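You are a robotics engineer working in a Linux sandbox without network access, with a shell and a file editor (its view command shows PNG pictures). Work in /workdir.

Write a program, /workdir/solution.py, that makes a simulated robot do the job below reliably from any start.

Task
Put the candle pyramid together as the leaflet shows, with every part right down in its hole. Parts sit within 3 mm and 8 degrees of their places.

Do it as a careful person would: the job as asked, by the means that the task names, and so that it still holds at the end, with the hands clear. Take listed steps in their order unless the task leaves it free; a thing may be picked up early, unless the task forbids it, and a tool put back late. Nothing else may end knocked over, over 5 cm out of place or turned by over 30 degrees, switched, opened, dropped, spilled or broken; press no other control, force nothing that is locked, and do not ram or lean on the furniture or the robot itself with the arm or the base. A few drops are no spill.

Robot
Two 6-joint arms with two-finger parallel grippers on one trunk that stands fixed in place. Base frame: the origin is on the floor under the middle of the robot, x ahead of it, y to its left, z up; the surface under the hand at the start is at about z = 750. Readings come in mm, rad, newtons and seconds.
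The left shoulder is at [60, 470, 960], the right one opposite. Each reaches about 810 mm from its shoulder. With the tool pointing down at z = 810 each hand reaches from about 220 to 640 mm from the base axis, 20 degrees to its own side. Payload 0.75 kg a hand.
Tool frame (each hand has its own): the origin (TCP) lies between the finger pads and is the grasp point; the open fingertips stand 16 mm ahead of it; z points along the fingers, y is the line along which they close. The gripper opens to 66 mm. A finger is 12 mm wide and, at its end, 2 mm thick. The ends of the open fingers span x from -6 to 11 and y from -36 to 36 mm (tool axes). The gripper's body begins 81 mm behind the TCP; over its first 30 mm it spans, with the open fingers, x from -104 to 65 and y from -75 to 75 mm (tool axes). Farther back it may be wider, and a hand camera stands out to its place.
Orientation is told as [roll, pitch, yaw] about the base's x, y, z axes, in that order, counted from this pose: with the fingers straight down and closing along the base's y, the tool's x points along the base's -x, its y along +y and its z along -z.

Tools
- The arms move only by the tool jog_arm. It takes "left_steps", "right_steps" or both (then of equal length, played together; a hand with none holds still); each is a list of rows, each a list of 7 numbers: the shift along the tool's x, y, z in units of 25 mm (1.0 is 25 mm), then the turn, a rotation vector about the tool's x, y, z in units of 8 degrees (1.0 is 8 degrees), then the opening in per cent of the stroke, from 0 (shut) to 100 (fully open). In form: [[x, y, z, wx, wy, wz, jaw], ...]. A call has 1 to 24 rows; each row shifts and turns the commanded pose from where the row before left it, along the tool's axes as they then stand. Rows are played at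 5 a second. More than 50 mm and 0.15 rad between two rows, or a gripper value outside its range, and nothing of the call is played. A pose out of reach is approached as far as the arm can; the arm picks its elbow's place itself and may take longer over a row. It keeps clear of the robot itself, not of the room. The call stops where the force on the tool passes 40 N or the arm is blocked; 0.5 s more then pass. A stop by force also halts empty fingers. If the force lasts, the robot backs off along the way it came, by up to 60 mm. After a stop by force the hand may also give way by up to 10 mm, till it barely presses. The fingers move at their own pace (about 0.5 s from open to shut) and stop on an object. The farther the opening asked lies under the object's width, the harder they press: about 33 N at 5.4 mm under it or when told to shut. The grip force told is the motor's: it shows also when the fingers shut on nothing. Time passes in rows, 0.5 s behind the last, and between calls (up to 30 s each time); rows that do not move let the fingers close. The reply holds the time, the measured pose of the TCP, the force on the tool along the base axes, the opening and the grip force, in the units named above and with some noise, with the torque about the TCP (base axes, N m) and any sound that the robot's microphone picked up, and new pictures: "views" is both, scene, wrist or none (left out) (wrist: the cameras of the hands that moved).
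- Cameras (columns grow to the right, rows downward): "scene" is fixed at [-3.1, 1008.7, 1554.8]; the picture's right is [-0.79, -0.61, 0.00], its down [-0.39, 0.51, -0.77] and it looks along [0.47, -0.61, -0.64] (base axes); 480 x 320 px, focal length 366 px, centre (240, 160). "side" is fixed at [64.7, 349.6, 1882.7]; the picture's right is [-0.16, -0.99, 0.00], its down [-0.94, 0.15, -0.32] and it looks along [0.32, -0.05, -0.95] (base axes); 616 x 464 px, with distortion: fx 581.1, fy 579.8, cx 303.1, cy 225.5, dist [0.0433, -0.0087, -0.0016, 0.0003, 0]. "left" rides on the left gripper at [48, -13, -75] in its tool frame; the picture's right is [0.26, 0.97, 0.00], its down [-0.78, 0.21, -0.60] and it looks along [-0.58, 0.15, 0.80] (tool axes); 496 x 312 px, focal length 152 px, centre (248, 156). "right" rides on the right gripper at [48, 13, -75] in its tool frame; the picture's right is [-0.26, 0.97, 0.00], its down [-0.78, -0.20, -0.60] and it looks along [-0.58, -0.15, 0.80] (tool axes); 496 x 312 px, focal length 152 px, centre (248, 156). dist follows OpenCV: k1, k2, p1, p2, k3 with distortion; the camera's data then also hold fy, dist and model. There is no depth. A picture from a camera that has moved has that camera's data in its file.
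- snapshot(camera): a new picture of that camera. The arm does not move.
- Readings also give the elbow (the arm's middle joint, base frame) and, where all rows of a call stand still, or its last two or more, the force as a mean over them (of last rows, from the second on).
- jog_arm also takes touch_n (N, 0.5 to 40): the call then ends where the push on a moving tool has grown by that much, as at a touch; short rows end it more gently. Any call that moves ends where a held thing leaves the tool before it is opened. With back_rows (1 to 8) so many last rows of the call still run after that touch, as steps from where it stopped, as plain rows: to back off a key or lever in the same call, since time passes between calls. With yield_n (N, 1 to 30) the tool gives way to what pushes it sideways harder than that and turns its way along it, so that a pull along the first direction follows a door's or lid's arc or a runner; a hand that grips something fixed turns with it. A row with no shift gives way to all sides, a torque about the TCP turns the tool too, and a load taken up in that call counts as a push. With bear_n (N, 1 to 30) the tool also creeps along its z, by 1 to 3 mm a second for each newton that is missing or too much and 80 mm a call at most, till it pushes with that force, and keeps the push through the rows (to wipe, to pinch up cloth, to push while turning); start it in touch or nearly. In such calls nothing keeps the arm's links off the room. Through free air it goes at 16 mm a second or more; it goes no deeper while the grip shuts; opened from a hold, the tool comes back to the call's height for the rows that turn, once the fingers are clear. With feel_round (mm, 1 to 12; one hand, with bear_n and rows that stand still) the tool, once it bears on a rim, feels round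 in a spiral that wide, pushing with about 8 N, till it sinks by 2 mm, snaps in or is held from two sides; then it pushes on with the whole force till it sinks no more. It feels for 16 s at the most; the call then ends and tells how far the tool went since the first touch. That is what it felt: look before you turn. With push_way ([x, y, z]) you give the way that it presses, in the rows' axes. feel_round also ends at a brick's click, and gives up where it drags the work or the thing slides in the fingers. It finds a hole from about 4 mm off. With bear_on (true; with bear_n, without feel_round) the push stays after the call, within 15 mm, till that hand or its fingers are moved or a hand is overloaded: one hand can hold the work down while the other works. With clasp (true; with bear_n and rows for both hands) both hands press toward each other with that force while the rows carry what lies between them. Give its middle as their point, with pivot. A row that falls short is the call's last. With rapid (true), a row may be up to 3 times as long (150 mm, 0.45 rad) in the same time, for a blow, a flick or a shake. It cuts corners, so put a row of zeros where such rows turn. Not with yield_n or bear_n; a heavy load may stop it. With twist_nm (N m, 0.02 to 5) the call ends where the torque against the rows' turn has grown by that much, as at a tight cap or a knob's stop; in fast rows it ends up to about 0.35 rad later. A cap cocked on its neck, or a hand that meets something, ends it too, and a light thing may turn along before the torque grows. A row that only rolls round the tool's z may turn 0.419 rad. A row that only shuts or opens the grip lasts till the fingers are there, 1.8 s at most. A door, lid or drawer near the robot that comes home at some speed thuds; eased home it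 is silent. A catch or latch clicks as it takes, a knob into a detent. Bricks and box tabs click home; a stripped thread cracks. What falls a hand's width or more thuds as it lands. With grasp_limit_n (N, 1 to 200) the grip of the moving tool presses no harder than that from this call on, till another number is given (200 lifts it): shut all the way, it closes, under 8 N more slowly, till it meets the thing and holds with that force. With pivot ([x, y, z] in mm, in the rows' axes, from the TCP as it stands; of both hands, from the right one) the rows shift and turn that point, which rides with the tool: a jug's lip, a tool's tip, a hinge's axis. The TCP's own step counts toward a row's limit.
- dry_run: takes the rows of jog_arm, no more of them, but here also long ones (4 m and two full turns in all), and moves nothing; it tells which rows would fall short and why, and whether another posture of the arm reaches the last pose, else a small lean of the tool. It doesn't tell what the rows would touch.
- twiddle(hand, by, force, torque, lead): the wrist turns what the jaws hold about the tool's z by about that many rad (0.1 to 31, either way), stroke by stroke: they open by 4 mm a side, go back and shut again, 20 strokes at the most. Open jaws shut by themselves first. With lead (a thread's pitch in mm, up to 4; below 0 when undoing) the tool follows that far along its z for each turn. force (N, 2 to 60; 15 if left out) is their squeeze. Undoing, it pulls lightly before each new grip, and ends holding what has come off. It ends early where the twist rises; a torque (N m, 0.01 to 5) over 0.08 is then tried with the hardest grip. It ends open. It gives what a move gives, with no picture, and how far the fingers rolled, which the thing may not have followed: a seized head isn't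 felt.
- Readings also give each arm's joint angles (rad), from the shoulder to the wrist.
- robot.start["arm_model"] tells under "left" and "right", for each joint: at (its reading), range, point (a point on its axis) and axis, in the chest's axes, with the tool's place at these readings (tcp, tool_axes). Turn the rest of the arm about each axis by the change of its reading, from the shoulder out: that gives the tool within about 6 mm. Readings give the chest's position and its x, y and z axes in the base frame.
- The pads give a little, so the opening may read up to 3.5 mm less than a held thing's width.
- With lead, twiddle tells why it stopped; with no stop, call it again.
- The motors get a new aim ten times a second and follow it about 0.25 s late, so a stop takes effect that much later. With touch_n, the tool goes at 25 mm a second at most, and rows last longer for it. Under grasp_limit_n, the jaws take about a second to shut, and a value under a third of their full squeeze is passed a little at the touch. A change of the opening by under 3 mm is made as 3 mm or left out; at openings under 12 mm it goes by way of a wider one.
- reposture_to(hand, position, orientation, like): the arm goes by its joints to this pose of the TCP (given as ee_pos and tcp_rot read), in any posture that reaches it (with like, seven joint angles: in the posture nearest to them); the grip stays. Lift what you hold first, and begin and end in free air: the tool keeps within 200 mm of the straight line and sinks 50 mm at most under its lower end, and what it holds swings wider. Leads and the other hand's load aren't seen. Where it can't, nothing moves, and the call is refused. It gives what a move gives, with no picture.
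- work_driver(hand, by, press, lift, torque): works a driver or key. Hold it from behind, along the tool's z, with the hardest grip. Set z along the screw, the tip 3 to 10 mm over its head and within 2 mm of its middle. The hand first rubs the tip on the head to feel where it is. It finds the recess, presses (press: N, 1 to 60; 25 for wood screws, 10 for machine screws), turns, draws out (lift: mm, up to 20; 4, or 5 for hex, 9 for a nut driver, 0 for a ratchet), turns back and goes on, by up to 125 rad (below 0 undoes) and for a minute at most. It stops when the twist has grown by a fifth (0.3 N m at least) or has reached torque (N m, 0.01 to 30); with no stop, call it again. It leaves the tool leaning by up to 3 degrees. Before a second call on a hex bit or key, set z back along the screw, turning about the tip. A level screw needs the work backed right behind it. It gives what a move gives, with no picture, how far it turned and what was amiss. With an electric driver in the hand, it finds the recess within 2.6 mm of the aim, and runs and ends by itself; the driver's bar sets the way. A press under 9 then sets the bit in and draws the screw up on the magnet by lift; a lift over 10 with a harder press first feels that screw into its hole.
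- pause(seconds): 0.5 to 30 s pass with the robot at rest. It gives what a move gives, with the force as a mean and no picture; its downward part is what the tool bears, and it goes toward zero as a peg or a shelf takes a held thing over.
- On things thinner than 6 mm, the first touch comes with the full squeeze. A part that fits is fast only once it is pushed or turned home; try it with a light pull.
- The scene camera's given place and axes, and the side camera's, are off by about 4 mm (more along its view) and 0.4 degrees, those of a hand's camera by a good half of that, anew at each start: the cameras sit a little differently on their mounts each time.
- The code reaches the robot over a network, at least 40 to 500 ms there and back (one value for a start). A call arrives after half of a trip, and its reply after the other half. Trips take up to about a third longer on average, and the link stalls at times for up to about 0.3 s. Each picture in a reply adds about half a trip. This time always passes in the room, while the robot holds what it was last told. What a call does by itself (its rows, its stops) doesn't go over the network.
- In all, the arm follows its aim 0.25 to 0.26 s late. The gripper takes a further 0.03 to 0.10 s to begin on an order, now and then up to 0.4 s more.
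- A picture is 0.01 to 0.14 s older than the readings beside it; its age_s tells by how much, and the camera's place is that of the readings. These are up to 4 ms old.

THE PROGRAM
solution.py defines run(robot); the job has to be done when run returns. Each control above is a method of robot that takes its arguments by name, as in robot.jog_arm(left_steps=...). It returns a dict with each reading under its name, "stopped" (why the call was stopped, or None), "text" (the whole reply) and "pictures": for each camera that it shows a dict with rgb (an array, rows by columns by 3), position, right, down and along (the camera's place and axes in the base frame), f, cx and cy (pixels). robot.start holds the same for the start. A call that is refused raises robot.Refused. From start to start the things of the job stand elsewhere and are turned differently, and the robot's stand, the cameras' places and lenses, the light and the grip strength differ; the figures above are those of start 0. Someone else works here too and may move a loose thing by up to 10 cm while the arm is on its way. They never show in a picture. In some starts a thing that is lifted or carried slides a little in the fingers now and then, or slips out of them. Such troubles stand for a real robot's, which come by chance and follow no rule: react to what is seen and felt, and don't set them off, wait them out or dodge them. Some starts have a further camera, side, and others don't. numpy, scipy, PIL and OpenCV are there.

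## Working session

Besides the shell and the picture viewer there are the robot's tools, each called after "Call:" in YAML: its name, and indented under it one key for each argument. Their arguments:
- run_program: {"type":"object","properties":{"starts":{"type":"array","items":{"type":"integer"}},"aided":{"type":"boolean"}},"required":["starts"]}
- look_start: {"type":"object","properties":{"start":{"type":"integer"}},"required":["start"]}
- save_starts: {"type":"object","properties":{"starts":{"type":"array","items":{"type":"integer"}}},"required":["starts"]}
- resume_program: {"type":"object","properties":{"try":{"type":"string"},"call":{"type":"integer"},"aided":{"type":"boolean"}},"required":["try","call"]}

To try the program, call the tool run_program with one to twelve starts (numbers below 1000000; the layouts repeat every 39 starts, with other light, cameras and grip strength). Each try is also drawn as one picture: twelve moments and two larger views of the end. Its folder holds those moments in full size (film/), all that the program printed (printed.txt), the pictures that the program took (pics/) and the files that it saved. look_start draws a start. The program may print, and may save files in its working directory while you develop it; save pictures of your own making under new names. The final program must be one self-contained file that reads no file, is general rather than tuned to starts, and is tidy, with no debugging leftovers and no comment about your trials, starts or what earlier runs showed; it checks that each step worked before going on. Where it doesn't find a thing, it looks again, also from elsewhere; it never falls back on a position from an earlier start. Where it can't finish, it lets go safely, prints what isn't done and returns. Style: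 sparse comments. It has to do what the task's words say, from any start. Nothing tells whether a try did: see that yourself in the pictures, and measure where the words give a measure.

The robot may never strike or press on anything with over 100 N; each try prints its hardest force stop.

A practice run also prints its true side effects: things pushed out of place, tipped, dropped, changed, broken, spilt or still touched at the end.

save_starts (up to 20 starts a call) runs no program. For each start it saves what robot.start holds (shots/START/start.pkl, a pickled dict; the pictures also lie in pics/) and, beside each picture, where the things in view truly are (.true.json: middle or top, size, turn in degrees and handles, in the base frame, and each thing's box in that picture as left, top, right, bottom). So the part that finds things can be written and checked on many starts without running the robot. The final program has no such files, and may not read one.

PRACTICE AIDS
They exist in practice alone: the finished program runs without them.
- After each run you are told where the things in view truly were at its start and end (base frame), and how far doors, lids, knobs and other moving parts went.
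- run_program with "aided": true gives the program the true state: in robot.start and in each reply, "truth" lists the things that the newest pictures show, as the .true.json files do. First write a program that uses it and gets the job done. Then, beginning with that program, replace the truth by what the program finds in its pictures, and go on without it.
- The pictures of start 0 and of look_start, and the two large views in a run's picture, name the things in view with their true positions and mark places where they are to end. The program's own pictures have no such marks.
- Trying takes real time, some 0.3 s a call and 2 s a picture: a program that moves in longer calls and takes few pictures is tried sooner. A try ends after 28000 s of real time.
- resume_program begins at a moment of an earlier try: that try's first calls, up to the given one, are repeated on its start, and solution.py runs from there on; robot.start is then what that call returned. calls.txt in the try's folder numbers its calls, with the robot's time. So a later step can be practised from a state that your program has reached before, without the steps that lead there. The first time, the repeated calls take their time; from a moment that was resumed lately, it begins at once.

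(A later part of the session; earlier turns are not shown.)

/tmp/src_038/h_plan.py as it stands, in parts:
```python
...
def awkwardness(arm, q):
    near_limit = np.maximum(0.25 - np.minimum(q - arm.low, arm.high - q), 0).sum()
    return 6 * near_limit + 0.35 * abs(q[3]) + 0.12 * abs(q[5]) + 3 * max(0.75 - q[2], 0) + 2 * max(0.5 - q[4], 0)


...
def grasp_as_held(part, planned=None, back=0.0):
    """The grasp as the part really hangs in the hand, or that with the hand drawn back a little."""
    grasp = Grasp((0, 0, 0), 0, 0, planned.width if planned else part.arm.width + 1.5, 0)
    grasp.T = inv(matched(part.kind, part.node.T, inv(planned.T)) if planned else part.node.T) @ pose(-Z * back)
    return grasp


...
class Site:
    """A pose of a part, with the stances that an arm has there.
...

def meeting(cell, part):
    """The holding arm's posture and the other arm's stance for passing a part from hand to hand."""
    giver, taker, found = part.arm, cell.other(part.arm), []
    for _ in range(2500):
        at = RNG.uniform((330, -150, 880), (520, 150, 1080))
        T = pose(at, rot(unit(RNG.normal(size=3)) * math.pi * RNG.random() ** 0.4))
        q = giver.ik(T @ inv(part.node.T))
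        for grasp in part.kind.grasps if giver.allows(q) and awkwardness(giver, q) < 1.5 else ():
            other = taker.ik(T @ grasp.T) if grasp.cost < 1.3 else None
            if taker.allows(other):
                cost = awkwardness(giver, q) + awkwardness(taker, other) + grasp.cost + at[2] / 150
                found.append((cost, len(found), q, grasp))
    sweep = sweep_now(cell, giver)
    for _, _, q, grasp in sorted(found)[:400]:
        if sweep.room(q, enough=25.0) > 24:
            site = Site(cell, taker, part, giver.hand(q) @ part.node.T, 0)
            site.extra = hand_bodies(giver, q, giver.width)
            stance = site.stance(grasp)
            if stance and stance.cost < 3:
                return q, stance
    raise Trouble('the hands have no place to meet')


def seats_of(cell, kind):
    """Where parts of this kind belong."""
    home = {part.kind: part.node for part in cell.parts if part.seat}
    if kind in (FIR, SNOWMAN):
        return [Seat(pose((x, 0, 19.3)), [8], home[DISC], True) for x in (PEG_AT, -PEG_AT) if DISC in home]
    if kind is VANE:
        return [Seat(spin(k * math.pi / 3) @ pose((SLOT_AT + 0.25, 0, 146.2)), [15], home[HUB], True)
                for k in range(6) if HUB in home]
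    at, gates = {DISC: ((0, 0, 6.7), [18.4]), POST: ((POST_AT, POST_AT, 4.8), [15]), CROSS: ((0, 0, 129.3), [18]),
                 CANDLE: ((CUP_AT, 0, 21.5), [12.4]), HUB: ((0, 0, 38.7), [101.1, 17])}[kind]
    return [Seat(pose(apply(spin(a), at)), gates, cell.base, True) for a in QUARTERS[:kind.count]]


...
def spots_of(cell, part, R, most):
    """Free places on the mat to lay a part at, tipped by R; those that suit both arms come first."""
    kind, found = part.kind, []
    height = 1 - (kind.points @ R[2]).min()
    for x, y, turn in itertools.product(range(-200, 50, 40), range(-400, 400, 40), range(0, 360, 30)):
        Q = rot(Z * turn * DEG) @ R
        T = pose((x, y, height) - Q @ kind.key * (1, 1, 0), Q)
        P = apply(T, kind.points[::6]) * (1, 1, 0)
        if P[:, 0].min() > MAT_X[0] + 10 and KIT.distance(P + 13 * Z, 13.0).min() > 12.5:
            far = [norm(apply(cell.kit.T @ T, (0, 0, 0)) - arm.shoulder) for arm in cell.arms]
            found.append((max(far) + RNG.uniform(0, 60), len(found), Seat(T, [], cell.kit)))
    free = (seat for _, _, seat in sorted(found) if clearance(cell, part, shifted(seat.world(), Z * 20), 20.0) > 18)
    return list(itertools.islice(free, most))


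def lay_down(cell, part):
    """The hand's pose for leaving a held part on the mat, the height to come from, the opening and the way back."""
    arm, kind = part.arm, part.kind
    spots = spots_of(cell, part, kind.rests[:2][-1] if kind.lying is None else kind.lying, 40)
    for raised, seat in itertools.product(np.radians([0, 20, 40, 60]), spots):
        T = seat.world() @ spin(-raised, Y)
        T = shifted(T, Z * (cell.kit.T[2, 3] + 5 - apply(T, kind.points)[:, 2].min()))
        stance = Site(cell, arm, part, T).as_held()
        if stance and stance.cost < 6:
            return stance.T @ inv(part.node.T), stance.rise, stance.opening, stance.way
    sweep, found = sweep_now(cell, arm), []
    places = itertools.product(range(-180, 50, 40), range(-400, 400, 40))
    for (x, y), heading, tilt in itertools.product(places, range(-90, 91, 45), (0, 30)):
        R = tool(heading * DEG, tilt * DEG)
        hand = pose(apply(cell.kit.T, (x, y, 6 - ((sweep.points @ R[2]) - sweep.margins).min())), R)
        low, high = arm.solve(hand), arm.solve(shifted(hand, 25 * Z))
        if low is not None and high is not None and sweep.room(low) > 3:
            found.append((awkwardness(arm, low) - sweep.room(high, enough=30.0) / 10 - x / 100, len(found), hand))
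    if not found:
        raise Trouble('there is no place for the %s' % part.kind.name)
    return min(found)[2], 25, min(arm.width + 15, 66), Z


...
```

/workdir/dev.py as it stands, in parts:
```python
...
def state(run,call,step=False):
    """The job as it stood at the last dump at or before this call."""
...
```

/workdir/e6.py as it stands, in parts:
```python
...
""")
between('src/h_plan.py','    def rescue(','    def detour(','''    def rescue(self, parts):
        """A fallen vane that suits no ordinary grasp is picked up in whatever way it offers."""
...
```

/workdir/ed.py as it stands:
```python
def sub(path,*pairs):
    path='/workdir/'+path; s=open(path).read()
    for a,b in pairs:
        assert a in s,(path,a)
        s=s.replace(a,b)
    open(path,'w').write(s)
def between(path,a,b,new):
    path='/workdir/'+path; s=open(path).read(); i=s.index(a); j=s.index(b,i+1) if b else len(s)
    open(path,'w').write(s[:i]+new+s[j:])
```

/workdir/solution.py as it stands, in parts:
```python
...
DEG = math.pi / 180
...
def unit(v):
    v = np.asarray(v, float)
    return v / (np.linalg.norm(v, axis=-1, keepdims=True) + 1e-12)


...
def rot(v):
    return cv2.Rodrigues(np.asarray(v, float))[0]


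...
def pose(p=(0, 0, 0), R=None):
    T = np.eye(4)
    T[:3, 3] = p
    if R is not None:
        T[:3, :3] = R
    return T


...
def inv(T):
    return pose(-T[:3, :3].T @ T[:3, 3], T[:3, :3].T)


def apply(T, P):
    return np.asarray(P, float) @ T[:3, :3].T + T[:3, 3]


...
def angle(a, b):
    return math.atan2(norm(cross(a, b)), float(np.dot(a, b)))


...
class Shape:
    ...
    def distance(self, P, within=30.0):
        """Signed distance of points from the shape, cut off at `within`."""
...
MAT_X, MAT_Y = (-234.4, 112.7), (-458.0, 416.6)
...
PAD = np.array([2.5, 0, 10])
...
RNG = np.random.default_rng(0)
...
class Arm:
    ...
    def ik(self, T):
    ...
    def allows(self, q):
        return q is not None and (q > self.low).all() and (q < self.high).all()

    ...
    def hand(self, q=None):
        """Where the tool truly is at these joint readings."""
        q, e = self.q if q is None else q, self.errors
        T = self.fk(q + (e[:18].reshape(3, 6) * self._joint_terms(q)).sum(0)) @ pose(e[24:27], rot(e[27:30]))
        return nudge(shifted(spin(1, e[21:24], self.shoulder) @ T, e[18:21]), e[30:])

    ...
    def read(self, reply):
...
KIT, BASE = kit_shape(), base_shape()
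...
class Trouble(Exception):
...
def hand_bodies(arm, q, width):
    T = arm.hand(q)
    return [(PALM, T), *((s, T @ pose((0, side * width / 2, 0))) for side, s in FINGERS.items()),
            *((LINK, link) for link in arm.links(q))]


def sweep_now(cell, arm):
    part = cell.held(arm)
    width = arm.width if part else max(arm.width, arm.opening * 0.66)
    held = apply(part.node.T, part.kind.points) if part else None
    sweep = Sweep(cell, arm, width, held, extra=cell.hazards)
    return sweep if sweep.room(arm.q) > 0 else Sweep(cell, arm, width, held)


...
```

```bash
cd /workdir && python - <<'E'
from ed import *
between('src/h_plan.py','def meeting(cell, part):','def seats_of(cell, kind):','''def meeting(cell, part):
    """The holding arm's posture and the other arm's stance for passing a part from hand to hand."""
    giver, taker, sweep = part.arm, cell.other(part.arm), sweep_now(cell, part.arm)
    for samples, awkward, dearest, room in ((2500, 1.5, 3.0, 24.0), (5000, 2.5, 5.5, 16.0)):
        found = []
        for _ in range(samples):
            at = RNG.uniform((330, -150, 880), (520, 150, 1080))
            T = pose(at, rot(unit(RNG.normal(size=3)) * math.pi * RNG.random() ** 0.4))
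            q = giver.ik(T @ inv(part.node.T))
            for grasp in part.kind.grasps if giver.allows(q) and awkwardness(giver, q) < awkward else ():
                other = taker.ik(T @ grasp.T) if grasp.cost < awkward - 0.2 else None
                if taker.allows(other):
                    cost = awkwardness(giver, q) + awkwardness(taker, other) + grasp.cost + at[2] / 150
                    found.append((cost, len(found), q, grasp))
        for _, _, q, grasp in sorted(found)[:samples // 6]:
            if sweep.room(q, enough=room + 1) > room:
                site = Site(cell, taker, part, giver.hand(q) @ part.node.T, 0)
                site.extra = hand_bodies(giver, q, giver.width)
                stance = site.stance(grasp)
                if stance and stance.cost < dearest:
                    return q, stance
    raise Trouble('the hands have no place to meet')


''')
sub('src/h_plan.py',("        if P[:, 0].min() > MAT_X[0] + 10 and KIT.distance(P + 13 * Z, 13.0).min() > 12.5:",
"""        on_mat = (P[:, :2] > (MAT_X[0] + 10, MAT_Y[0] + 35)) & (P[:, :2] < (MAT_X[1] - 15, MAT_Y[1] - 35))
        if on_mat.all() and KIT.distance(P + 13 * Z, 13.0).min() > 12.5:"""),
("places = itertools.product(range(-180, 50, 40), range(-400, 400, 40))","places = itertools.product(range(-180, 50, 40), range(-360, 330, 40))"))
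E
sh build.sh dev_trace.py dev_log.py && python -c "exec(open('solution.py').read())" && grep -n "^def meeting" -A3 src/h_plan.py && grep -n "^def seats_of" src/h_plan.py; cat > t120.py <<'E'
exec(open('dev.py').read())
j=state('038_start194',1315); c=j.cell; p=next(p for p in c.parts if p.arm); arm=p.arm
g=grasp_as_held(p); print(apply(g.T,PAD), g.T[:3,2], g.T[:3,1])
for k in range(3):
    t=time.time()
    try:
        q,st=meeting(c,p); print('meet',q,st.cost,st.grasp.cost,apply(st.grasp.T,PAD),time.time()-t)
    except Trouble as e: print(e,time.time()-t)
t=time.time(); hand,rise,op,way=lay_down(c,p); T=hand@p.node.T
print(' lay',(inv(c.kit.T)@T)[:3,3],'tilt',angle(T[:3,2],Z)/DEG,'tool',180-angle(hand[:3,2],Z)/DEG,rise,op,round(time.time()-t,1))
E
python t120.py
```

```text
139:def meeting(cell, part):
140-    """The holding arm's posture and the other arm's stance for passing a part from hand to hand."""
141-    giver, taker, sweep = part.arm, cell.other(part.arm), sweep_now(cell, part.arm)
142-    for samples, awkward, dearest, room in ((2500, 1.5, 3.0, 24.0), (5000, 2.5, 5.5, 16.0)):
163:def seats_of(cell, kind):
[ 5.45  0.06 13.14] [-0.73 -0.01 -0.68] [-0.   -1.    0.01]
the hands have no place to meet 8.025188446044922
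the hands have no place to meet 7.807348728179932
the hands have no place to meet 8.11076045036316
 lay [  22.98 -317.12   22.45] tilt 17.253590502292578 tool 30.0 25 17.8 4.4
```

```bash
cd /workdir && python t59.py 2>&1 | tail -5; sed -n '/^class Insertion/,/^def seated/p' src/i_hands.py
```

```text
-rw-r--r-- 1 agent agent     124 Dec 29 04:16 trace.txt
29 == survey 19 seated 0
29 == take snow disc l [-170,-136,0] tilt 1 g [0,40] 0 tool 1 c 0.3 t 49 wall 17 20 base [0.1,0.1]

19 [524.53 288.36 762.  ]
class Insertion:
    """Lowers a held part into a seat, aiming by the hand's camera and trying around the aim where a rim stops it."""

    def __init__(self, cell, part, seat, stance):
        self.cell, self.part, self.seat, self.stance, self.arm = cell, part, seat, stance, stance.arm
        self.planned, self.offset, self.score, self.wanted_score = stance.grasp, np.zeros(3), None, 0.62

    def goal(self, height):
        T = shifted(matched(self.part.kind, self.seat.world(), self.stance.T), Z * height + self.offset)
        return T @ grasp_as_held(self.part, self.stance.grasp).T

    def entrance(self):
        """The pose from which the part is lowered; a little lower than planned where the arm is at its limit."""
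        return first_reached(self.arm, [self.goal(self.stance.rise + self.seat.drop - less) for less in (0, 3, 6, 9)])

    def miss(self, T=None):
        """Where the part's tip is from the aim at the bottom of the seat."""
        return (self.part.world() if T is None else T)[:3, 3] - self.seat.world()[:3, 3] - self.offset

    def observe(self, pressed=False):
        self.view = self.cell.look(self.arm, pressed)
        track_carrier(self.cell, [self.view], self.seat)
        self.score = track_held(self.cell, self.view, self.part)
        return self.miss(self.part.node.world())

    def in_doubt(self):
        return self.part.kind is VANE and self.score is not None and self.score < self.wanted_score

    def strayed(self, shift, turn):
        """Whether the hand's pose at the seat has come to differ this much from the planned one."""
        change = gap(shifted(self.goal(self.seat.drop), -self.offset), self.stance.T @ self.stance.grasp.T)
        return norm(change[:3]) > shift or norm(change[3:]) > turn * DEG

    def review(self, view=None):
        """Chooses the stance anew if the part has shifted in the hand or the seat has turned."""
        if view:
            track_carrier(self.cell, [view], self.seat)
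            self.score = track_held(self.cell, view, self.part)
        if self.in_doubt():
            self.wanted_score = self.score - 0.12
            find_swing(self.cell, self.part)
        if self.strayed(2.5, 4):
            stance = site_at(self.cell, self.arm, self.part, self.seat).as_held(self.stance.grasp)
            swung = norm(gap(grasp_as_held(self.part, self.planned).T, self.planned.T)[3:]) > 18 * DEG
            if stance is None or swung and self.part.kind is VANE and self.seat.final:
                raise Trouble('the %s hangs badly in the hand' % self.part.kind.name)
            self.stance = stance

    def approach(self):
        self.review()
        reach(self.cell, self.arm, self.entrance, self.review)
        self.observe()

    def move(self, height, step=6.0):
        slide(self.cell, self.arm, self.goal(height), step)

    def aim(self, gate, hover):
        """Holds the tip where turning the shoulder alone takes it through the rim; gives that turn for each mm."""
        for k in range(4):
            if gate == self.seat.gates[0] and (self.strayed(7, 10) or self.in_doubt()):
                withdraw(self.cell, self.arm)
                self.approach()
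            q, tip = solved(self.arm, self.goal(gate - 0.5)), self.part.node.T[:3, 3]
            arc = self.arm.jacobian(q, tip)[:3, 1]
            slide(self.cell, self.arm, self.arm.hand(q + SHOULDER * hover / arc[2]), 4.0, 0.45, tip, unit(arc))
            miss = self.observe()
            aside = norm((miss + arc * (gate - 0.5 - miss[2]) / arc[2])[:2])
            if aside < 0.6 and abs(miss[2] - gate - hover) < 2.5:
                break
            if k and aside > 1.8 and gate == self.seat.gates[0]:
                hover = min(hover + 4, 12)
        return SHOULDER / -arc[2]

    def peck(self, gate, down):
        """Dips the tip toward a rim; tells where it got to from the aim."""
        start, length = self.arm.q, self.miss()[2] - gate + 5
        self.cell.follow(self.arm, [start + down * length * share for share in (0.3, 0.65, 1)])
        miss = self.observe(True)
        if gate - 2.5 < miss[2] < gate - 1.3:
            self.cell.follow(self.arm, [start + down * (length + more) for more in (1.5, 3)])
            miss = self.observe(True)
        return miss

    def enter(self, gate, floor):
        """Takes the tip through a rim and on to the height `floor`, or as near to that as it goes freely."""
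        search = Search(0.55 if self.part.kind is VANE else 0.85, unit(self.seat.world()[:3, 3] - self.view.eye()))
        hover = 5.0
        for _ in range(24 if self.part.kind is VANE else 14):
            self.offset = np.r_[search.best() - search.veer, 0]
            down, start = self.aim(gate, hover), self.arm.q
            *landing, height = self.peck(gate, down) + self.offset
            if height < gate - 2.5:
                self.offset = np.r_[landing, 0] * 0.6 * (norm(self.part.node.T[:3, 3] - PAD) < 80)
                if self.sink(floor):
                    return
                height = self.observe(True)[2]
                if height < max(gate - 6, floor + 2.5):
                    return
            search.missed(np.array(landing))
            hover = 3.5 + np.clip(height - gate - 1, 0, 4)
            if abs(height - gate) > 0.8:
                rest_on_rim(self.view, self.part, height - gate)
            self.cell.follow(self.arm, [start - down])
        raise Trouble('the %s does not go in' % self.part.kind.name)

    def sink(self, height):
        """Goes down in short steps for as long as the part follows. Tells whether it got there."""
        while self.miss()[2] > height + 1:
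            before = self.miss()[2]
            self.move(max(before - 5, height), 3.0)
            if self.miss()[2] > max(before - 0.4 * min(5, before - height), height + 1):
                return False
        return True

    def square(self):
        """Sets a post down upright and eases the grip, for it kicks if it is let go leaning or over its seat."""
        foot = self.seat.world()[:3, 3]
        for _ in range(5):
            miss = self.observe(True) + self.offset
            self.offset = miss * (0.6, 0.6, 0)
            bias = spin(SEEMING_LEAN, unit(cross(Z, foot - self.view.eye())), foot)
            if angle(self.part.node.world()[:3, 2], (bias @ self.seat.world())[:3, 2]) < 0.25 * DEG and miss[2] < 0.9:
                break
            error = gap(self.arm.hand(), self.arm.node.T) * (0.7, 0.7, 0, 0, 0, 0)
            height = self.miss()[2] - np.clip(miss[2] + 0.4, 0, 4)
            slide(self.cell, self.arm, nudge(bias @ self.goal(height), error), 3.0, 0.35, loose=Z * (miss[2] < 0.9))
        for width in self.arm.width + np.array([3, 6.2]):
            self.cell.grip(self.arm, width)

    def run(self):
        cell, arm, gates, drop = self.cell, self.arm, self.seat.gates, self.seat.drop
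        self.approach()
        for gate, floor in zip(gates, [g + HOVER for g in gates[1:]] + [drop + 0.5 - min(self.part.tries, 2)]):
            if self.miss()[2] > gate + HOVER + 8:
                self.move(gate + HOVER - 4, 5.0)
                self.observe()
            self.enter(gate, floor)
        if not gates:
            self.sink(0.0)
        if self.part.kind is POST and gates:
            self.square()
        T = shifted(self.part.world(), -Z * self.miss()[2])
        cell.grip(arm, self.stance.opening)
        self.part.rest(T, spread(0.5, 1), self.seat.on)
        back_off(cell, arm, self.stance.way)


def seated(cell, views, part, seat, strict=False):
```

Call:
run_program:
  starts: [195,198,202,207,209,210,211,221,224,226,232,233]
  aided: true

```text
start 195: the program ran to its end; ended at 2235 s after 1273 calls; force stops 0; side effects: none; picture: runs/043_start195/film.png
truly, at the start (base frame, mm): snow disc middle [286.0, 201.0, 781.0], turned 177.0 degrees; wooden fir middle [393.0, 469.0, 794.0], turned 58.0 degrees; wooden snowman middle [307.0, 436.0, 793.0], turned 161.0 degrees; turned post middle [360.0, 510.0, 838.0], turned -90.0 degrees; pyramid candle middle [360.0, 95.0, 797.0], turned -90.0 degrees; turned post middle [440.0, 510.0, 838.0], turned -90.0 degrees; pyramid candle middle [440.0, 95.0, 797.0], turned -90.0 degrees; turned post middle [520.0, 510.0, 838.0], turned -90.0 degrees; pyramid candle middle [520.0, 95.0, 797.0], turned -89.0 degrees; turned post middle [600.0, 510.0, 838.0], turned -90.0 degrees; pyramid candle middle [600.0, 95.0, 797.0], turned -90.0 degrees; cross frame middle [632.0, 703.0, 767.0], turned 174.0 degrees; hub shaft middle [498.0, 52.0, 829.0], turned -39.0 degrees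; wooden vane middle [314.0, 583.0, 769.0], turned -39.0 degrees; wooden vane middle [430.0, 645.0, 777.0], turned 90.0 degrees; wooden vane middle [340.0, -25.0, 777.0], turned -90.0 degrees
truly, at the end (base frame, mm): snow disc middle [507.0, 350.0, 793.0], turned 91.0 degrees; wooden fir middle [508.0, 316.0, 821.0], turned -60.0 degrees; wooden snowman middle [507.0, 383.0, 820.0], turned 20.0 degrees; turned post middle [557.0, 303.0, 838.0], turned -120.0 degrees; pyramid candle middle [590.0, 352.0, 819.0], turned -89.0 degrees; turned post middle [458.0, 397.0, 838.0], turned -111.0 degrees; pyramid candle middle [506.0, 433.0, 819.0], turned -119.0 degrees; turned post middle [461.0, 301.0, 838.0], turned -109.0 degrees; pyramid candle middle [509.0, 267.0, 819.0], turned 32.0 degrees; turned post middle [554.0, 399.0, 838.0], turned -97.0 degrees; pyramid candle middle [425.0, 348.0, 819.0], turned -9.0 degrees; cross frame middle [507.0, 350.0, 897.0], turned 91.0 degrees; hub shaft middle [507.0, 350.0, 887.0], turned 50.0 degrees; wooden vane middle [532.0, 283.0, 946.0], turned -70.0 degrees; wooden vane middle [461.0, 296.0, 946.0], turned -130.0 degrees; wooden vane middle [577.0, 338.0, 946.0], turned -10.0 degrees
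trouble: the vane is not where it was
the pyramid is complete

start 198: the program ran to its end; ended at 1900 s after 1197 calls; force stops 0; side effects: none; picture: runs/043_start198/film.png
truly, at the start (base frame, mm): snow disc middle [335.0, 148.0, 785.0], turned -97.0 degrees; wooden fir middle [485.0, 453.0, 794.0], turned -172.0 degrees; wooden snowman middle [452.0, 372.0, 793.0], turned 171.0 degrees; turned post middle [360.0, 410.0, 838.0], turned -90.0 degrees; pyramid candle middle [360.0, -5.0, 797.0], turned -90.0 degrees; turned post middle [440.0, 410.0, 838.0], turned -90.0 degrees; pyramid candle middle [436.0, -7.0, 798.0], turned -95.0 degrees; turned post middle [520.0, 410.0, 838.0], turned -90.0 degrees; pyramid candle middle [523.0, -8.0, 798.0], turned -84.0 degrees; turned post middle [600.0, 410.0, 838.0], turned -90.0 degrees; pyramid candle middle [600.0, -5.0, 797.0], turned -90.0 degrees; cross frame middle [635.0, 534.0, 767.0], turned -48.0 degrees; hub shaft middle [483.0, -111.0, 829.0], turned 86.0 degrees; wooden vane middle [340.0, 544.0, 777.0], turned 90.0 degrees; wooden vane middle [430.0, 545.0, 777.0], turned 90.0 degrees; wooden vane middle [340.0, -125.0, 777.0], turned -90.0 degrees
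truly, at the end (base frame, mm): snow disc middle [493.0, 239.0, 793.0], turned -97.0 degrees; wooden fir middle [488.0, 205.0, 821.0], turned -109.0 degrees; wooden snowman middle [497.0, 272.0, 820.0], turned 85.0 degrees; turned post middle [542.0, 192.0, 838.0], turned -106.0 degrees; pyramid candle middle [576.0, 241.0, 819.0], turned -77.0 degrees; turned post middle [540.0, 288.0, 838.0], turned -96.0 degrees; pyramid candle middle [495.0, 155.0, 819.0], turned 35.0 degrees; turned post middle [446.0, 189.0, 838.0], turned -106.0 degrees; pyramid candle middle [490.0, 321.0, 819.0], turned -152.0 degrees; turned post middle [443.0, 285.0, 838.0], turned -98.0 degrees; pyramid candle middle [410.0, 236.0, 819.0], turned -9.0 degrees; cross frame middle [493.0, 238.0, 897.0], turned -88.0 degrees; hub shaft middle [493.0, 238.0, 887.0], turned -132.0 degrees; wooden vane middle [444.0, 185.0, 946.0], turned -132.0 degrees; wooden vane middle [423.0, 253.0, 946.0], turned 167.0 degrees; wooden vane middle [562.0, 222.0, 946.0], turned -13.0 degrees
the pyramid is complete

start 202: the program ran to its end; ended at 2302 s after 1249 calls; force stops 0; side effects: none; picture: runs/043_start202/film.png
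truly, at the start (base frame, mm): snow disc middle [295.0, 174.0, 783.0], turned 56.0 degrees; wooden fir middle [424.0, 113.0, 794.0], turned 142.0 degrees; wooden snowman middle [375.0, 388.0, 793.0], turned -20.0 degrees; turned post middle [360.0, 460.0, 838.0], turned -90.0 degrees; pyramid candle middle [360.0, 45.0, 797.0], turned -90.0 degrees; turned post middle [440.0, 460.0, 838.0], turned -90.0 degrees; pyramid candle middle [440.0, 45.0, 797.0], turned -90.0 degrees; turned post middle [520.0, 460.0, 838.0], turned -90.0 degrees; pyramid candle middle [520.0, 45.0, 797.0], turned -90.0 degrees; turned post middle [600.0, 460.0, 838.0], turned -90.0 degrees; pyramid candle middle [600.0, 45.0, 797.0], turned -90.0 degrees; cross frame middle [534.0, 637.0, 767.0], turned 14.0 degrees; hub shaft middle [559.0, 112.0, 795.0], turned -64.0 degrees; wooden vane middle [304.0, 442.0, 764.0], turned -71.0 degrees; wooden vane middle [430.0, 594.0, 777.0], turned 90.0 degrees; wooden vane middle [340.0, -75.0, 777.0], turned -90.0 degrees
truly, at the end (base frame, mm): snow disc middle [517.0, 291.0, 793.0], turned -162.0 degrees; wooden fir middle [549.0, 302.0, 821.0], turned 165.0 degrees; wooden snowman middle [484.0, 280.0, 820.0], turned -166.0 degrees; turned post middle [468.0, 339.0, 838.0], turned -102.0 degrees; pyramid candle middle [599.0, 291.0, 819.0], turned -157.0 degrees; turned post middle [564.0, 339.0, 838.0], turned -94.0 degrees; pyramid candle middle [517.0, 208.0, 819.0], turned 30.0 degrees; turned post middle [468.0, 243.0, 838.0], turned -126.0 degrees; pyramid candle middle [516.0, 374.0, 819.0], turned -150.0 degrees; turned post middle [565.0, 244.0, 838.0], turned -103.0 degrees; pyramid candle middle [434.0, 291.0, 819.0], turned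 -39.0 degrees; cross frame middle [516.0, 291.0, 897.0], turned 0.0 degrees; hub shaft middle [517.0, 290.0, 887.0], turned 113.0 degrees; wooden vane middle [474.0, 233.0, 946.0], turned -127.0 degrees; wooden vane middle [446.0, 299.0, 946.0], turned 173.0 degrees; wooden vane middle [588.0, 282.0, 946.0], turned -7.0 degrees
the pyramid is complete

start 207: the program ran to its end; ended at 1863 s after 1282 calls; force stops 0; side effects: none; picture: runs/043_start207/film.png
truly, at the start (base frame, mm): snow disc middle [355.0, 155.0, 787.0], turned -90.0 degrees; wooden fir middle [299.0, 371.0, 794.0], turned -112.0 degrees; wooden snowman middle [298.0, 262.0, 793.0], turned -55.0 degrees; turned post middle [360.0, 460.0, 838.0], turned -90.0 degrees; pyramid candle middle [360.0, 45.0, 797.0], turned -90.0 degrees; turned post middle [440.0, 460.0, 838.0], turned -90.0 degrees; pyramid candle middle [440.0, 45.0, 797.0], turned -90.0 degrees; turned post middle [520.0, 460.0, 838.0], turned -90.0 degrees; pyramid candle middle [520.0, 45.0, 797.0], turned -90.0 degrees; turned post middle [600.0, 460.0, 838.0], turned -90.0 degrees; pyramid candle middle [600.0, 45.0, 797.0], turned -90.0 degrees; cross frame middle [575.0, 577.0, 767.0], turned -136.0 degrees; hub shaft middle [548.0, 119.0, 795.0], turned -128.0 degrees; wooden vane middle [284.0, 632.0, 763.0], turned 70.0 degrees; wooden vane middle [430.0, 595.0, 777.0], turned 90.0 degrees; wooden vane middle [340.0, -75.0, 777.0], turned -90.0 degrees
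truly, at the end (base frame, mm): snow disc middle [508.0, 289.0, 793.0], turned -56.0 degrees; wooden fir middle [527.0, 262.0, 821.0], turned 127.0 degrees; wooden snowman middle [489.0, 318.0, 820.0], turned -31.0 degrees; turned post middle [459.0, 337.0, 838.0], turned -111.0 degrees; pyramid candle middle [509.0, 207.0, 819.0], turned 52.0 degrees; turned post middle [461.0, 241.0, 838.0], turned -116.0 degrees; pyramid candle middle [591.0, 291.0, 819.0], turned -109.0 degrees; turned post middle [555.0, 339.0, 838.0], turned -101.0 degrees; pyramid candle middle [507.0, 373.0, 819.0], turned -106.0 degrees; turned post middle [556.0, 242.0, 838.0], turned -101.0 degrees; pyramid candle middle [425.0, 289.0, 819.0], turned -19.0 degrees; cross frame middle [507.0, 290.0, 897.0], turned -179.0 degrees; hub shaft middle [508.0, 289.0, 887.0], turned -158.0 degrees; wooden vane middle [518.0, 360.0, 946.0], turned 82.0 degrees; wooden vane middle [452.0, 333.0, 946.0], turned 142.0 degrees; wooden vane middle [564.0, 244.0, 946.0], turned -38.0 degrees
trouble: the hub shaft is not where it was
the pyramid is complete

start 209: the program ran to its end; ended at 2240 s after 1410 calls; force stops 0; side effects: none; picture: runs/043_start209/film.png
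truly, at the start (base frame, mm): snow disc middle [298.0, 120.0, 783.0], turned -47.0 degrees; wooden fir middle [389.0, 242.0, 774.0], turned 99.0 degrees; wooden snowman middle [340.0, 453.0, 793.0], turned 120.0 degrees; turned post middle [360.0, 410.0, 838.0], turned -90.0 degrees; pyramid candle middle [360.0, -5.0, 797.0], turned -90.0 degrees; turned post middle [440.0, 410.0, 838.0], turned -90.0 degrees; pyramid candle middle [440.0, -5.0, 797.0], turned -90.0 degrees; turned post middle [520.0, 410.0, 838.0], turned -90.0 degrees; pyramid candle middle [520.0, -5.0, 797.0], turned -90.0 degrees; turned post middle [600.0, 410.0, 838.0], turned -90.0 degrees; pyramid candle middle [600.0, -5.0, 797.0], turned -90.0 degrees; cross frame middle [608.0, 563.0, 767.0], turned 45.0 degrees; hub shaft middle [564.0, 79.0, 795.0], turned -72.0 degrees; wooden vane middle [314.0, 544.0, 764.0], turned 40.0 degrees; wooden vane middle [430.0, 544.0, 777.0], turned 90.0 degrees; wooden vane middle [311.0, -153.0, 764.0], turned -52.0 degrees
truly, at the end (base frame, mm): snow disc middle [525.0, 240.0, 793.0], turned -65.0 degrees; wooden fir middle [540.0, 209.0, 821.0], turned 74.0 degrees; wooden snowman middle [510.0, 271.0, 820.0], turned 165.0 degrees; turned post middle [476.0, 288.0, 838.0], turned -99.0 degrees; pyramid candle middle [608.0, 240.0, 819.0], turned -79.0 degrees; turned post middle [572.0, 191.0, 838.0], turned -107.0 degrees; pyramid candle middle [524.0, 157.0, 819.0], turned 20.0 degrees; turned post middle [573.0, 287.0, 838.0], turned -102.0 degrees; pyramid candle middle [525.0, 322.0, 819.0], turned -130.0 degrees; turned post middle [477.0, 191.0, 838.0], turned -105.0 degrees; pyramid candle middle [442.0, 240.0, 819.0], turned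 50.0 degrees; cross frame middle [524.0, 240.0, 897.0], turned 0.0 degrees; hub shaft middle [524.0, 241.0, 887.0], turned -6.0 degrees; wooden vane middle [453.0, 247.0, 946.0], turned 174.0 degrees; wooden vane middle [554.0, 176.0, 946.0], turned -66.0 degrees; wooden vane middle [566.0, 299.0, 946.0], turned 55.0 degrees
the pyramid is complete

start 210: the program ran to its end; ended at 2099 s after 1291 calls; force stops 0; side effects: none; picture: runs/043_start210/film.png
truly, at the start (base frame, mm): snow disc middle [300.0, 129.0, 783.0], turned -91.0 degrees; wooden fir middle [306.0, 47.0, 794.0], turned 130.0 degrees; wooden snowman middle [337.0, 237.0, 793.0], turned 66.0 degrees; turned post middle [360.0, 460.0, 838.0], turned -90.0 degrees; pyramid candle middle [360.0, 45.0, 797.0], turned -90.0 degrees; turned post middle [440.0, 460.0, 838.0], turned -90.0 degrees; pyramid candle middle [440.0, 45.0, 797.0], turned -90.0 degrees; turned post middle [520.0, 460.0, 838.0], turned -90.0 degrees; pyramid candle middle [517.0, 42.0, 798.0], turned -96.0 degrees; turned post middle [600.0, 460.0, 838.0], turned -90.0 degrees; pyramid candle middle [600.0, 45.0, 797.0], turned -90.0 degrees; cross frame middle [611.0, 576.0, 767.0], turned 40.0 degrees; hub shaft middle [518.0, 127.0, 829.0], turned -58.0 degrees; wooden vane middle [332.0, 403.0, 764.0], turned -9.0 degrees; wooden vane middle [430.0, 594.0, 777.0], turned 90.0 degrees; wooden vane middle [340.0, -75.0, 777.0], turned -90.0 degrees
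truly, at the end (base frame, mm): snow disc middle [522.0, 292.0, 793.0], turned 73.0 degrees; wooden fir middle [512.0, 259.0, 821.0], turned 137.0 degrees; wooden snowman middle [531.0, 324.0, 820.0], turned 93.0 degrees; turned post middle [475.0, 340.0, 838.0], turned -107.0 degrees; pyramid candle middle [605.0, 290.0, 819.0], turned -80.0 degrees; turned post middle [473.0, 244.0, 838.0], turned -120.0 degrees; pyramid candle middle [521.0, 209.0, 819.0], turned 51.0 degrees; turned post middle [571.0, 339.0, 838.0], turned -112.0 degrees; pyramid candle middle [523.0, 375.0, 819.0], turned -121.0 degrees; turned post middle [569.0, 243.0, 838.0], turned -110.0 degrees; pyramid candle middle [439.0, 293.0, 819.0], turned -33.0 degrees; cross frame middle [522.0, 291.0, 897.0], turned -1.0 degrees; hub shaft middle [521.0, 291.0, 887.0], turned 152.0 degrees; wooden vane middle [524.0, 220.0, 946.0], turned -88.0 degrees; wooden vane middle [584.0, 257.0, 946.0], turned -28.0 degrees; wooden vane middle [518.0, 362.0, 946.0], turned 92.0 degrees
trouble: the hub shaft is not where it was
trouble: the hub shaft is not where it was
the pyramid is complete

start 211: the program ran to its end; ended at 2678 s after 1388 calls; force stops 0; side effects: none; picture: runs/043_start211/film.png
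truly, at the start (base frame, mm): snow disc middle [346.0, 110.0, 783.0], turned 44.0 degrees; wooden fir middle [560.0, 448.0, 794.0], turned -85.0 degrees; wooden snowman middle [392.0, 337.0, 774.0], turned 158.0 degrees; turned post middle [410.0, 410.0, 838.0], turned -90.0 degrees; pyramid candle middle [410.0, -5.0, 797.0], turned -90.0 degrees; turned post middle [490.0, 410.0, 838.0], turned -90.0 degrees; pyramid candle middle [490.0, -5.0, 797.0], turned -90.0 degrees; turned post middle [570.0, 410.0, 838.0], turned -90.0 degrees; pyramid candle middle [570.0, -5.0, 797.0], turned -90.0 degrees; turned post middle [650.0, 410.0, 838.0], turned -90.0 degrees; pyramid candle middle [650.0, -5.0, 797.0], turned -90.0 degrees; cross frame middle [644.0, 558.0, 767.0], turned 114.0 degrees; hub shaft middle [516.0, 82.0, 795.0], turned -73.0 degrees; wooden vane middle [348.0, 572.0, 764.0], turned 59.0 degrees; wooden vane middle [480.0, 544.0, 777.0], turned 90.0 degrees; wooden vane middle [390.0, -125.0, 777.0], turned -90.0 degrees
truly, at the end (base frame, mm): snow disc middle [545.0, 245.0, 793.0], turned 137.0 degrees; wooden fir middle [570.0, 222.0, 821.0], turned -19.0 degrees; wooden snowman middle [520.0, 269.0, 820.0], turned -106.0 degrees; turned post middle [497.0, 293.0, 838.0], turned -98.0 degrees; pyramid candle middle [627.0, 245.0, 819.0], turned -178.0 degrees; turned post middle [593.0, 197.0, 838.0], turned -108.0 degrees; pyramid candle middle [545.0, 162.0, 819.0], turned 20.0 degrees; turned post middle [497.0, 197.0, 838.0], turned -108.0 degrees; pyramid candle middle [545.0, 328.0, 819.0], turned -151.0 degrees; turned post middle [592.0, 293.0, 838.0], turned -98.0 degrees; pyramid candle middle [462.0, 245.0, 819.0], turned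 -50.0 degrees; cross frame middle [545.0, 245.0, 897.0], turned 90.0 degrees; hub shaft middle [545.0, 246.0, 887.0], turned 94.0 degrees; wooden vane middle [609.0, 214.0, 946.0], turned -26.0 degrees; wooden vane middle [481.0, 277.0, 946.0], turned 154.0 degrees; wooden vane middle [550.0, 174.0, 946.0], turned -86.0 degrees
the pyramid is complete

start 221: the program ran to its end; ended at 1914 s after 1219 calls; force stops 0; side effects: none; picture: runs/043_start221/film.png
truly, at the start (base frame, mm): snow disc middle [336.0, 82.0, 787.0], turned 23.0 degrees; wooden fir middle [315.0, 356.0, 794.0], turned 3.0 degrees; wooden snowman middle [312.0, 207.0, 793.0], turned 46.0 degrees; turned post middle [360.0, 410.0, 838.0], turned -90.0 degrees; pyramid candle middle [360.0, -5.0, 797.0], turned -90.0 degrees; turned post middle [440.0, 410.0, 838.0], turned -90.0 degrees; pyramid candle middle [415.0, -54.0, 769.0], turned -87.0 degrees; turned post middle [520.0, 410.0, 838.0], turned -90.0 degrees; pyramid candle middle [522.0, -8.0, 798.0], turned -91.0 degrees; turned post middle [600.0, 410.0, 838.0], turned -90.0 degrees; pyramid candle middle [600.0, -5.0, 797.0], turned -90.0 degrees; cross frame middle [541.0, 607.0, 767.0], turned -164.0 degrees; hub shaft middle [508.0, 2.0, 784.0], turned -26.0 degrees; wooden vane middle [340.0, 544.0, 777.0], turned 90.0 degrees; wooden vane middle [430.0, 544.0, 777.0], turned 90.0 degrees; wooden vane middle [340.0, -125.0, 777.0], turned -90.0 degrees
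truly, at the end (base frame, mm): snow disc middle [525.0, 239.0, 793.0], turned 47.0 degrees; wooden fir middle [548.0, 264.0, 821.0], turned -114.0 degrees; wooden snowman middle [502.0, 214.0, 820.0], turned 65.0 degrees; turned post middle [573.0, 287.0, 838.0], turned -96.0 degrees; pyramid candle middle [608.0, 240.0, 819.0], turned -79.0 degrees; turned post middle [573.0, 191.0, 838.0], turned -98.0 degrees; pyramid candle middle [442.0, 240.0, 819.0], turned 166.0 degrees; turned post middle [477.0, 191.0, 838.0], turned -92.0 degrees; pyramid candle middle [525.0, 156.0, 819.0], turned -11.0 degrees; turned post middle [477.0, 288.0, 838.0], turned -99.0 degrees; pyramid candle middle [525.0, 323.0, 819.0], turned -169.0 degrees; cross frame middle [525.0, 240.0, 897.0], turned 180.0 degrees; hub shaft middle [525.0, 239.0, 887.0], turned 151.0 degrees; wooden vane middle [462.0, 275.0, 946.0], turned 151.0 degrees; wooden vane middle [587.0, 205.0, 946.0], turned -29.0 degrees; wooden vane middle [586.0, 276.0, 946.0], turned 31.0 degrees
the pyramid is complete

start 224: the program ran to its end; ended at 1936 s after 1298 calls; force stops 0; side effects: none; picture: runs/043_start224/film.png
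truly, at the start (base frame, mm): snow disc middle [296.0, 101.0, 783.0], turned -64.0 degrees; wooden fir middle [387.0, 250.0, 774.0], turned -93.0 degrees; wooden snowman middle [300.0, -10.0, 793.0], turned 76.0 degrees; turned post middle [360.0, 410.0, 838.0], turned -90.0 degrees; pyramid candle middle [360.0, -5.0, 797.0], turned -90.0 degrees; turned post middle [440.0, 410.0, 838.0], turned -90.0 degrees; pyramid candle middle [440.0, -5.0, 797.0], turned -90.0 degrees; turned post middle [520.0, 410.0, 838.0], turned -90.0 degrees; pyramid candle middle [520.0, -5.0, 797.0], turned -90.0 degrees; turned post middle [600.0, 410.0, 838.0], turned -90.0 degrees; pyramid candle middle [600.0, -5.0, 797.0], turned -90.0 degrees; cross frame middle [574.0, 532.0, 767.0], turned 10.0 degrees; hub shaft middle [484.0, 64.0, 789.0], turned -92.0 degrees; wooden vane middle [340.0, 544.0, 777.0], turned 90.0 degrees; wooden vane middle [430.0, 544.0, 777.0], turned 90.0 degrees; wooden vane middle [340.0, -125.0, 777.0], turned -90.0 degrees
truly, at the end (base frame, mm): snow disc middle [492.0, 241.0, 793.0], turned 89.0 degrees; wooden fir middle [492.0, 207.0, 821.0], turned -19.0 degrees; wooden snowman middle [493.0, 275.0, 820.0], turned 119.0 degrees; turned post middle [541.0, 289.0, 838.0], turned -89.0 degrees; pyramid candle middle [575.0, 240.0, 819.0], turned -80.0 degrees; turned post middle [443.0, 194.0, 838.0], turned -104.0 degrees; pyramid candle middle [491.0, 158.0, 819.0], turned 18.0 degrees; turned post middle [540.0, 192.0, 838.0], turned -96.0 degrees; pyramid candle middle [494.0, 324.0, 819.0], turned -131.0 degrees; turned post middle [445.0, 290.0, 838.0], turned -115.0 degrees; pyramid candle middle [409.0, 243.0, 819.0], turned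 -122.0 degrees; cross frame middle [492.0, 241.0, 897.0], turned 89.0 degrees; hub shaft middle [492.0, 241.0, 887.0], turned 25.0 degrees; wooden vane middle [434.0, 282.0, 946.0], turned 145.0 degrees; wooden vane middle [551.0, 200.0, 946.0], turned -35.0 degrees; wooden vane middle [557.0, 271.0, 946.0], turned 25.0 degrees
the pyramid is complete

start 226: the program ran to its end; ended at 2287 s after 1470 calls; force stops 0; side effects: none; picture: runs/043_start226/film.png
truly, at the start (base frame, mm): snow disc middle [315.0, 129.0, 784.0], turned -103.0 degrees; wooden fir middle [390.0, 259.0, 774.0], turned -86.0 degrees; wooden snowman middle [477.0, 103.0, 793.0], turned -57.0 degrees; turned post middle [360.0, 410.0, 838.0], turned -90.0 degrees; pyramid candle middle [360.0, -5.0, 797.0], turned -90.0 degrees; turned post middle [440.0, 410.0, 838.0], turned -90.0 degrees; pyramid candle middle [441.0, -5.0, 797.0], turned -90.0 degrees; turned post middle [520.0, 410.0, 838.0], turned -90.0 degrees; pyramid candle middle [522.0, -8.0, 798.0], turned -89.0 degrees; turned post middle [600.0, 410.0, 838.0], turned -90.0 degrees; pyramid candle middle [600.0, -5.0, 797.0], turned -90.0 degrees; cross frame middle [587.0, 605.0, 767.0], turned 61.0 degrees; hub shaft middle [486.0, -40.0, 828.0], turned -36.0 degrees; wooden vane middle [340.0, 544.0, 777.0], turned 90.0 degrees; wooden vane middle [430.0, 544.0, 777.0], turned 90.0 degrees; wooden vane middle [340.0, -125.0, 777.0], turned -90.0 degrees
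truly, at the end (base frame, mm): snow disc middle [506.0, 249.0, 793.0], turned -50.0 degrees; wooden fir middle [528.0, 223.0, 821.0], turned -138.0 degrees; wooden snowman middle [484.0, 276.0, 820.0], turned -34.0 degrees; turned post middle [554.0, 201.0, 838.0], turned -106.0 degrees; pyramid candle middle [590.0, 249.0, 819.0], turned -79.0 degrees; turned post middle [555.0, 297.0, 838.0], turned -103.0 degrees; pyramid candle middle [506.0, 166.0, 819.0], turned 19.0 degrees; turned post middle [458.0, 202.0, 838.0], turned -91.0 degrees; pyramid candle middle [507.0, 332.0, 819.0], turned -128.0 degrees; turned post middle [459.0, 298.0, 838.0], turned -110.0 degrees; pyramid candle middle [424.0, 250.0, 819.0], turned 21.0 degrees; cross frame middle [506.0, 250.0, 897.0], turned 0.0 degrees; hub shaft middle [506.0, 249.0, 887.0], turned 16.0 degrees; wooden vane middle [455.0, 300.0, 946.0], turned 136.0 degrees; wooden vane middle [557.0, 199.0, 946.0], turned -44.0 degrees; wooden vane middle [575.0, 268.0, 946.0], turned 16.0 degrees
the pyramid is complete

start 232: the program ran to its end; ended at 2484 s after 1664 calls; force stops 0; side effects: none; picture: runs/043_start232/film.png
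truly, at the start (base frame, mm): snow disc middle [355.0, 105.0, 787.0], turned -90.0 degrees; wooden fir middle [378.0, 254.0, 794.0], turned -52.0 degrees; wooden snowman middle [456.0, 51.0, 793.0], turned 110.0 degrees; turned post middle [360.0, 410.0, 838.0], turned -90.0 degrees; pyramid candle middle [360.0, -5.0, 797.0], turned -90.0 degrees; turned post middle [440.0, 410.0, 838.0], turned -90.0 degrees; pyramid candle middle [440.0, -5.0, 797.0], turned -90.0 degrees; turned post middle [520.0, 410.0, 838.0], turned -90.0 degrees; pyramid candle middle [520.0, -5.0, 797.0], turned -90.0 degrees; turned post middle [600.0, 410.0, 838.0], turned -90.0 degrees; pyramid candle middle [600.0, -5.0, 797.0], turned -90.0 degrees; cross frame middle [556.0, 536.0, 767.0], turned 76.0 degrees; hub shaft middle [589.0, 63.0, 848.0], turned -90.0 degrees; wooden vane middle [340.0, 544.0, 777.0], turned 90.0 degrees; wooden vane middle [430.0, 544.0, 777.0], turned 90.0 degrees; wooden vane middle [340.0, -125.0, 777.0], turned -90.0 degrees
truly, at the end (base frame, mm): snow disc middle [496.0, 248.0, 793.0], turned -69.0 degrees; wooden fir middle [508.0, 216.0, 821.0], turned -41.0 degrees; wooden snowman middle [483.0, 280.0, 820.0], turned 135.0 degrees; turned post middle [544.0, 199.0, 838.0], turned -109.0 degrees; pyramid candle middle [579.0, 247.0, 819.0], turned -79.0 degrees; turned post middle [545.0, 296.0, 838.0], turned -100.0 degrees; pyramid candle middle [495.0, 165.0, 819.0], turned 19.0 degrees; turned post middle [447.0, 201.0, 838.0], turned -108.0 degrees; pyramid candle middle [497.0, 331.0, 819.0], turned -130.0 degrees; turned post middle [448.0, 297.0, 838.0], turned -101.0 degrees; pyramid candle middle [413.0, 249.0, 819.0], turned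 -101.0 degrees; cross frame middle [496.0, 248.0, 897.0], turned 89.0 degrees; hub shaft middle [495.0, 248.0, 887.0], turned -80.0 degrees; wooden vane middle [562.0, 224.0, 946.0], turned -20.0 degrees; wooden vane middle [428.0, 273.0, 946.0], turned 160.0 degrees; wooden vane middle [508.0, 178.0, 946.0], turned -80.0 degrees
trouble: the vane hangs badly in the hand
trouble: the vane does not go in
the pyramid is complete

start 233: the program ran to its end; ended at 2376 s after 1611 calls; force stops 0; side effects: none; picture: runs/043_start233/film.png
truly, at the start (base frame, mm): snow disc middle [355.0, 105.0, 787.0], turned -90.0 degrees; wooden fir middle [305.0, 420.0, 794.0], turned -28.0 degrees; wooden snowman middle [442.0, 94.0, 793.0], turned -45.0 degrees; turned post middle [360.0, 410.0, 838.0], turned -90.0 degrees; pyramid candle middle [360.0, -5.0, 797.0], turned -90.0 degrees; turned post middle [440.0, 410.0, 838.0], turned -90.0 degrees; pyramid candle middle [440.0, -5.0, 797.0], turned -90.0 degrees; turned post middle [520.0, 410.0, 838.0], turned -90.0 degrees; pyramid candle middle [520.0, -5.0, 797.0], turned -90.0 degrees; turned post middle [600.0, 410.0, 838.0], turned -90.0 degrees; pyramid candle middle [600.0, -5.0, 797.0], turned -90.0 degrees; cross frame middle [590.0, 538.0, 767.0], turned -132.0 degrees; hub shaft middle [589.0, 64.0, 848.0], turned -90.0 degrees; wooden vane middle [340.0, 544.0, 777.0], turned 90.0 degrees; wooden vane middle [430.0, 545.0, 777.0], turned 90.0 degrees; wooden vane middle [301.0, -86.0, 767.0], turned -59.0 degrees
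truly, at the end (base frame, mm): snow disc middle [491.0, 238.0, 793.0], turned -68.0 degrees; wooden fir middle [504.0, 206.0, 821.0], turned 8.0 degrees; wooden snowman middle [478.0, 269.0, 820.0], turned -20.0 degrees; turned post middle [442.0, 192.0, 838.0], turned -119.0 degrees; pyramid candle middle [574.0, 236.0, 819.0], turned -81.0 degrees; turned post middle [538.0, 189.0, 838.0], turned -113.0 degrees; pyramid candle middle [489.0, 155.0, 819.0], turned 18.0 degrees; turned post middle [541.0, 285.0, 838.0], turned -101.0 degrees; pyramid candle middle [493.0, 321.0, 819.0], turned -131.0 degrees; turned post middle [444.0, 288.0, 838.0], turned -104.0 degrees; pyramid candle middle [408.0, 240.0, 819.0], turned -102.0 degrees; cross frame middle [491.0, 238.0, 897.0], turned 178.0 degrees; hub shaft middle [491.0, 238.0, 887.0], turned -86.0 degrees; wooden vane middle [550.0, 278.0, 946.0], turned 34.0 degrees; wooden vane middle [497.0, 167.0, 946.0], turned -86.0 degrees; wooden vane middle [427.0, 269.0, 946.0], turned 154.0 degrees
trouble: the vane hangs badly in the hand
trouble: the vane hangs badly in the hand
the pyramid is complete
```

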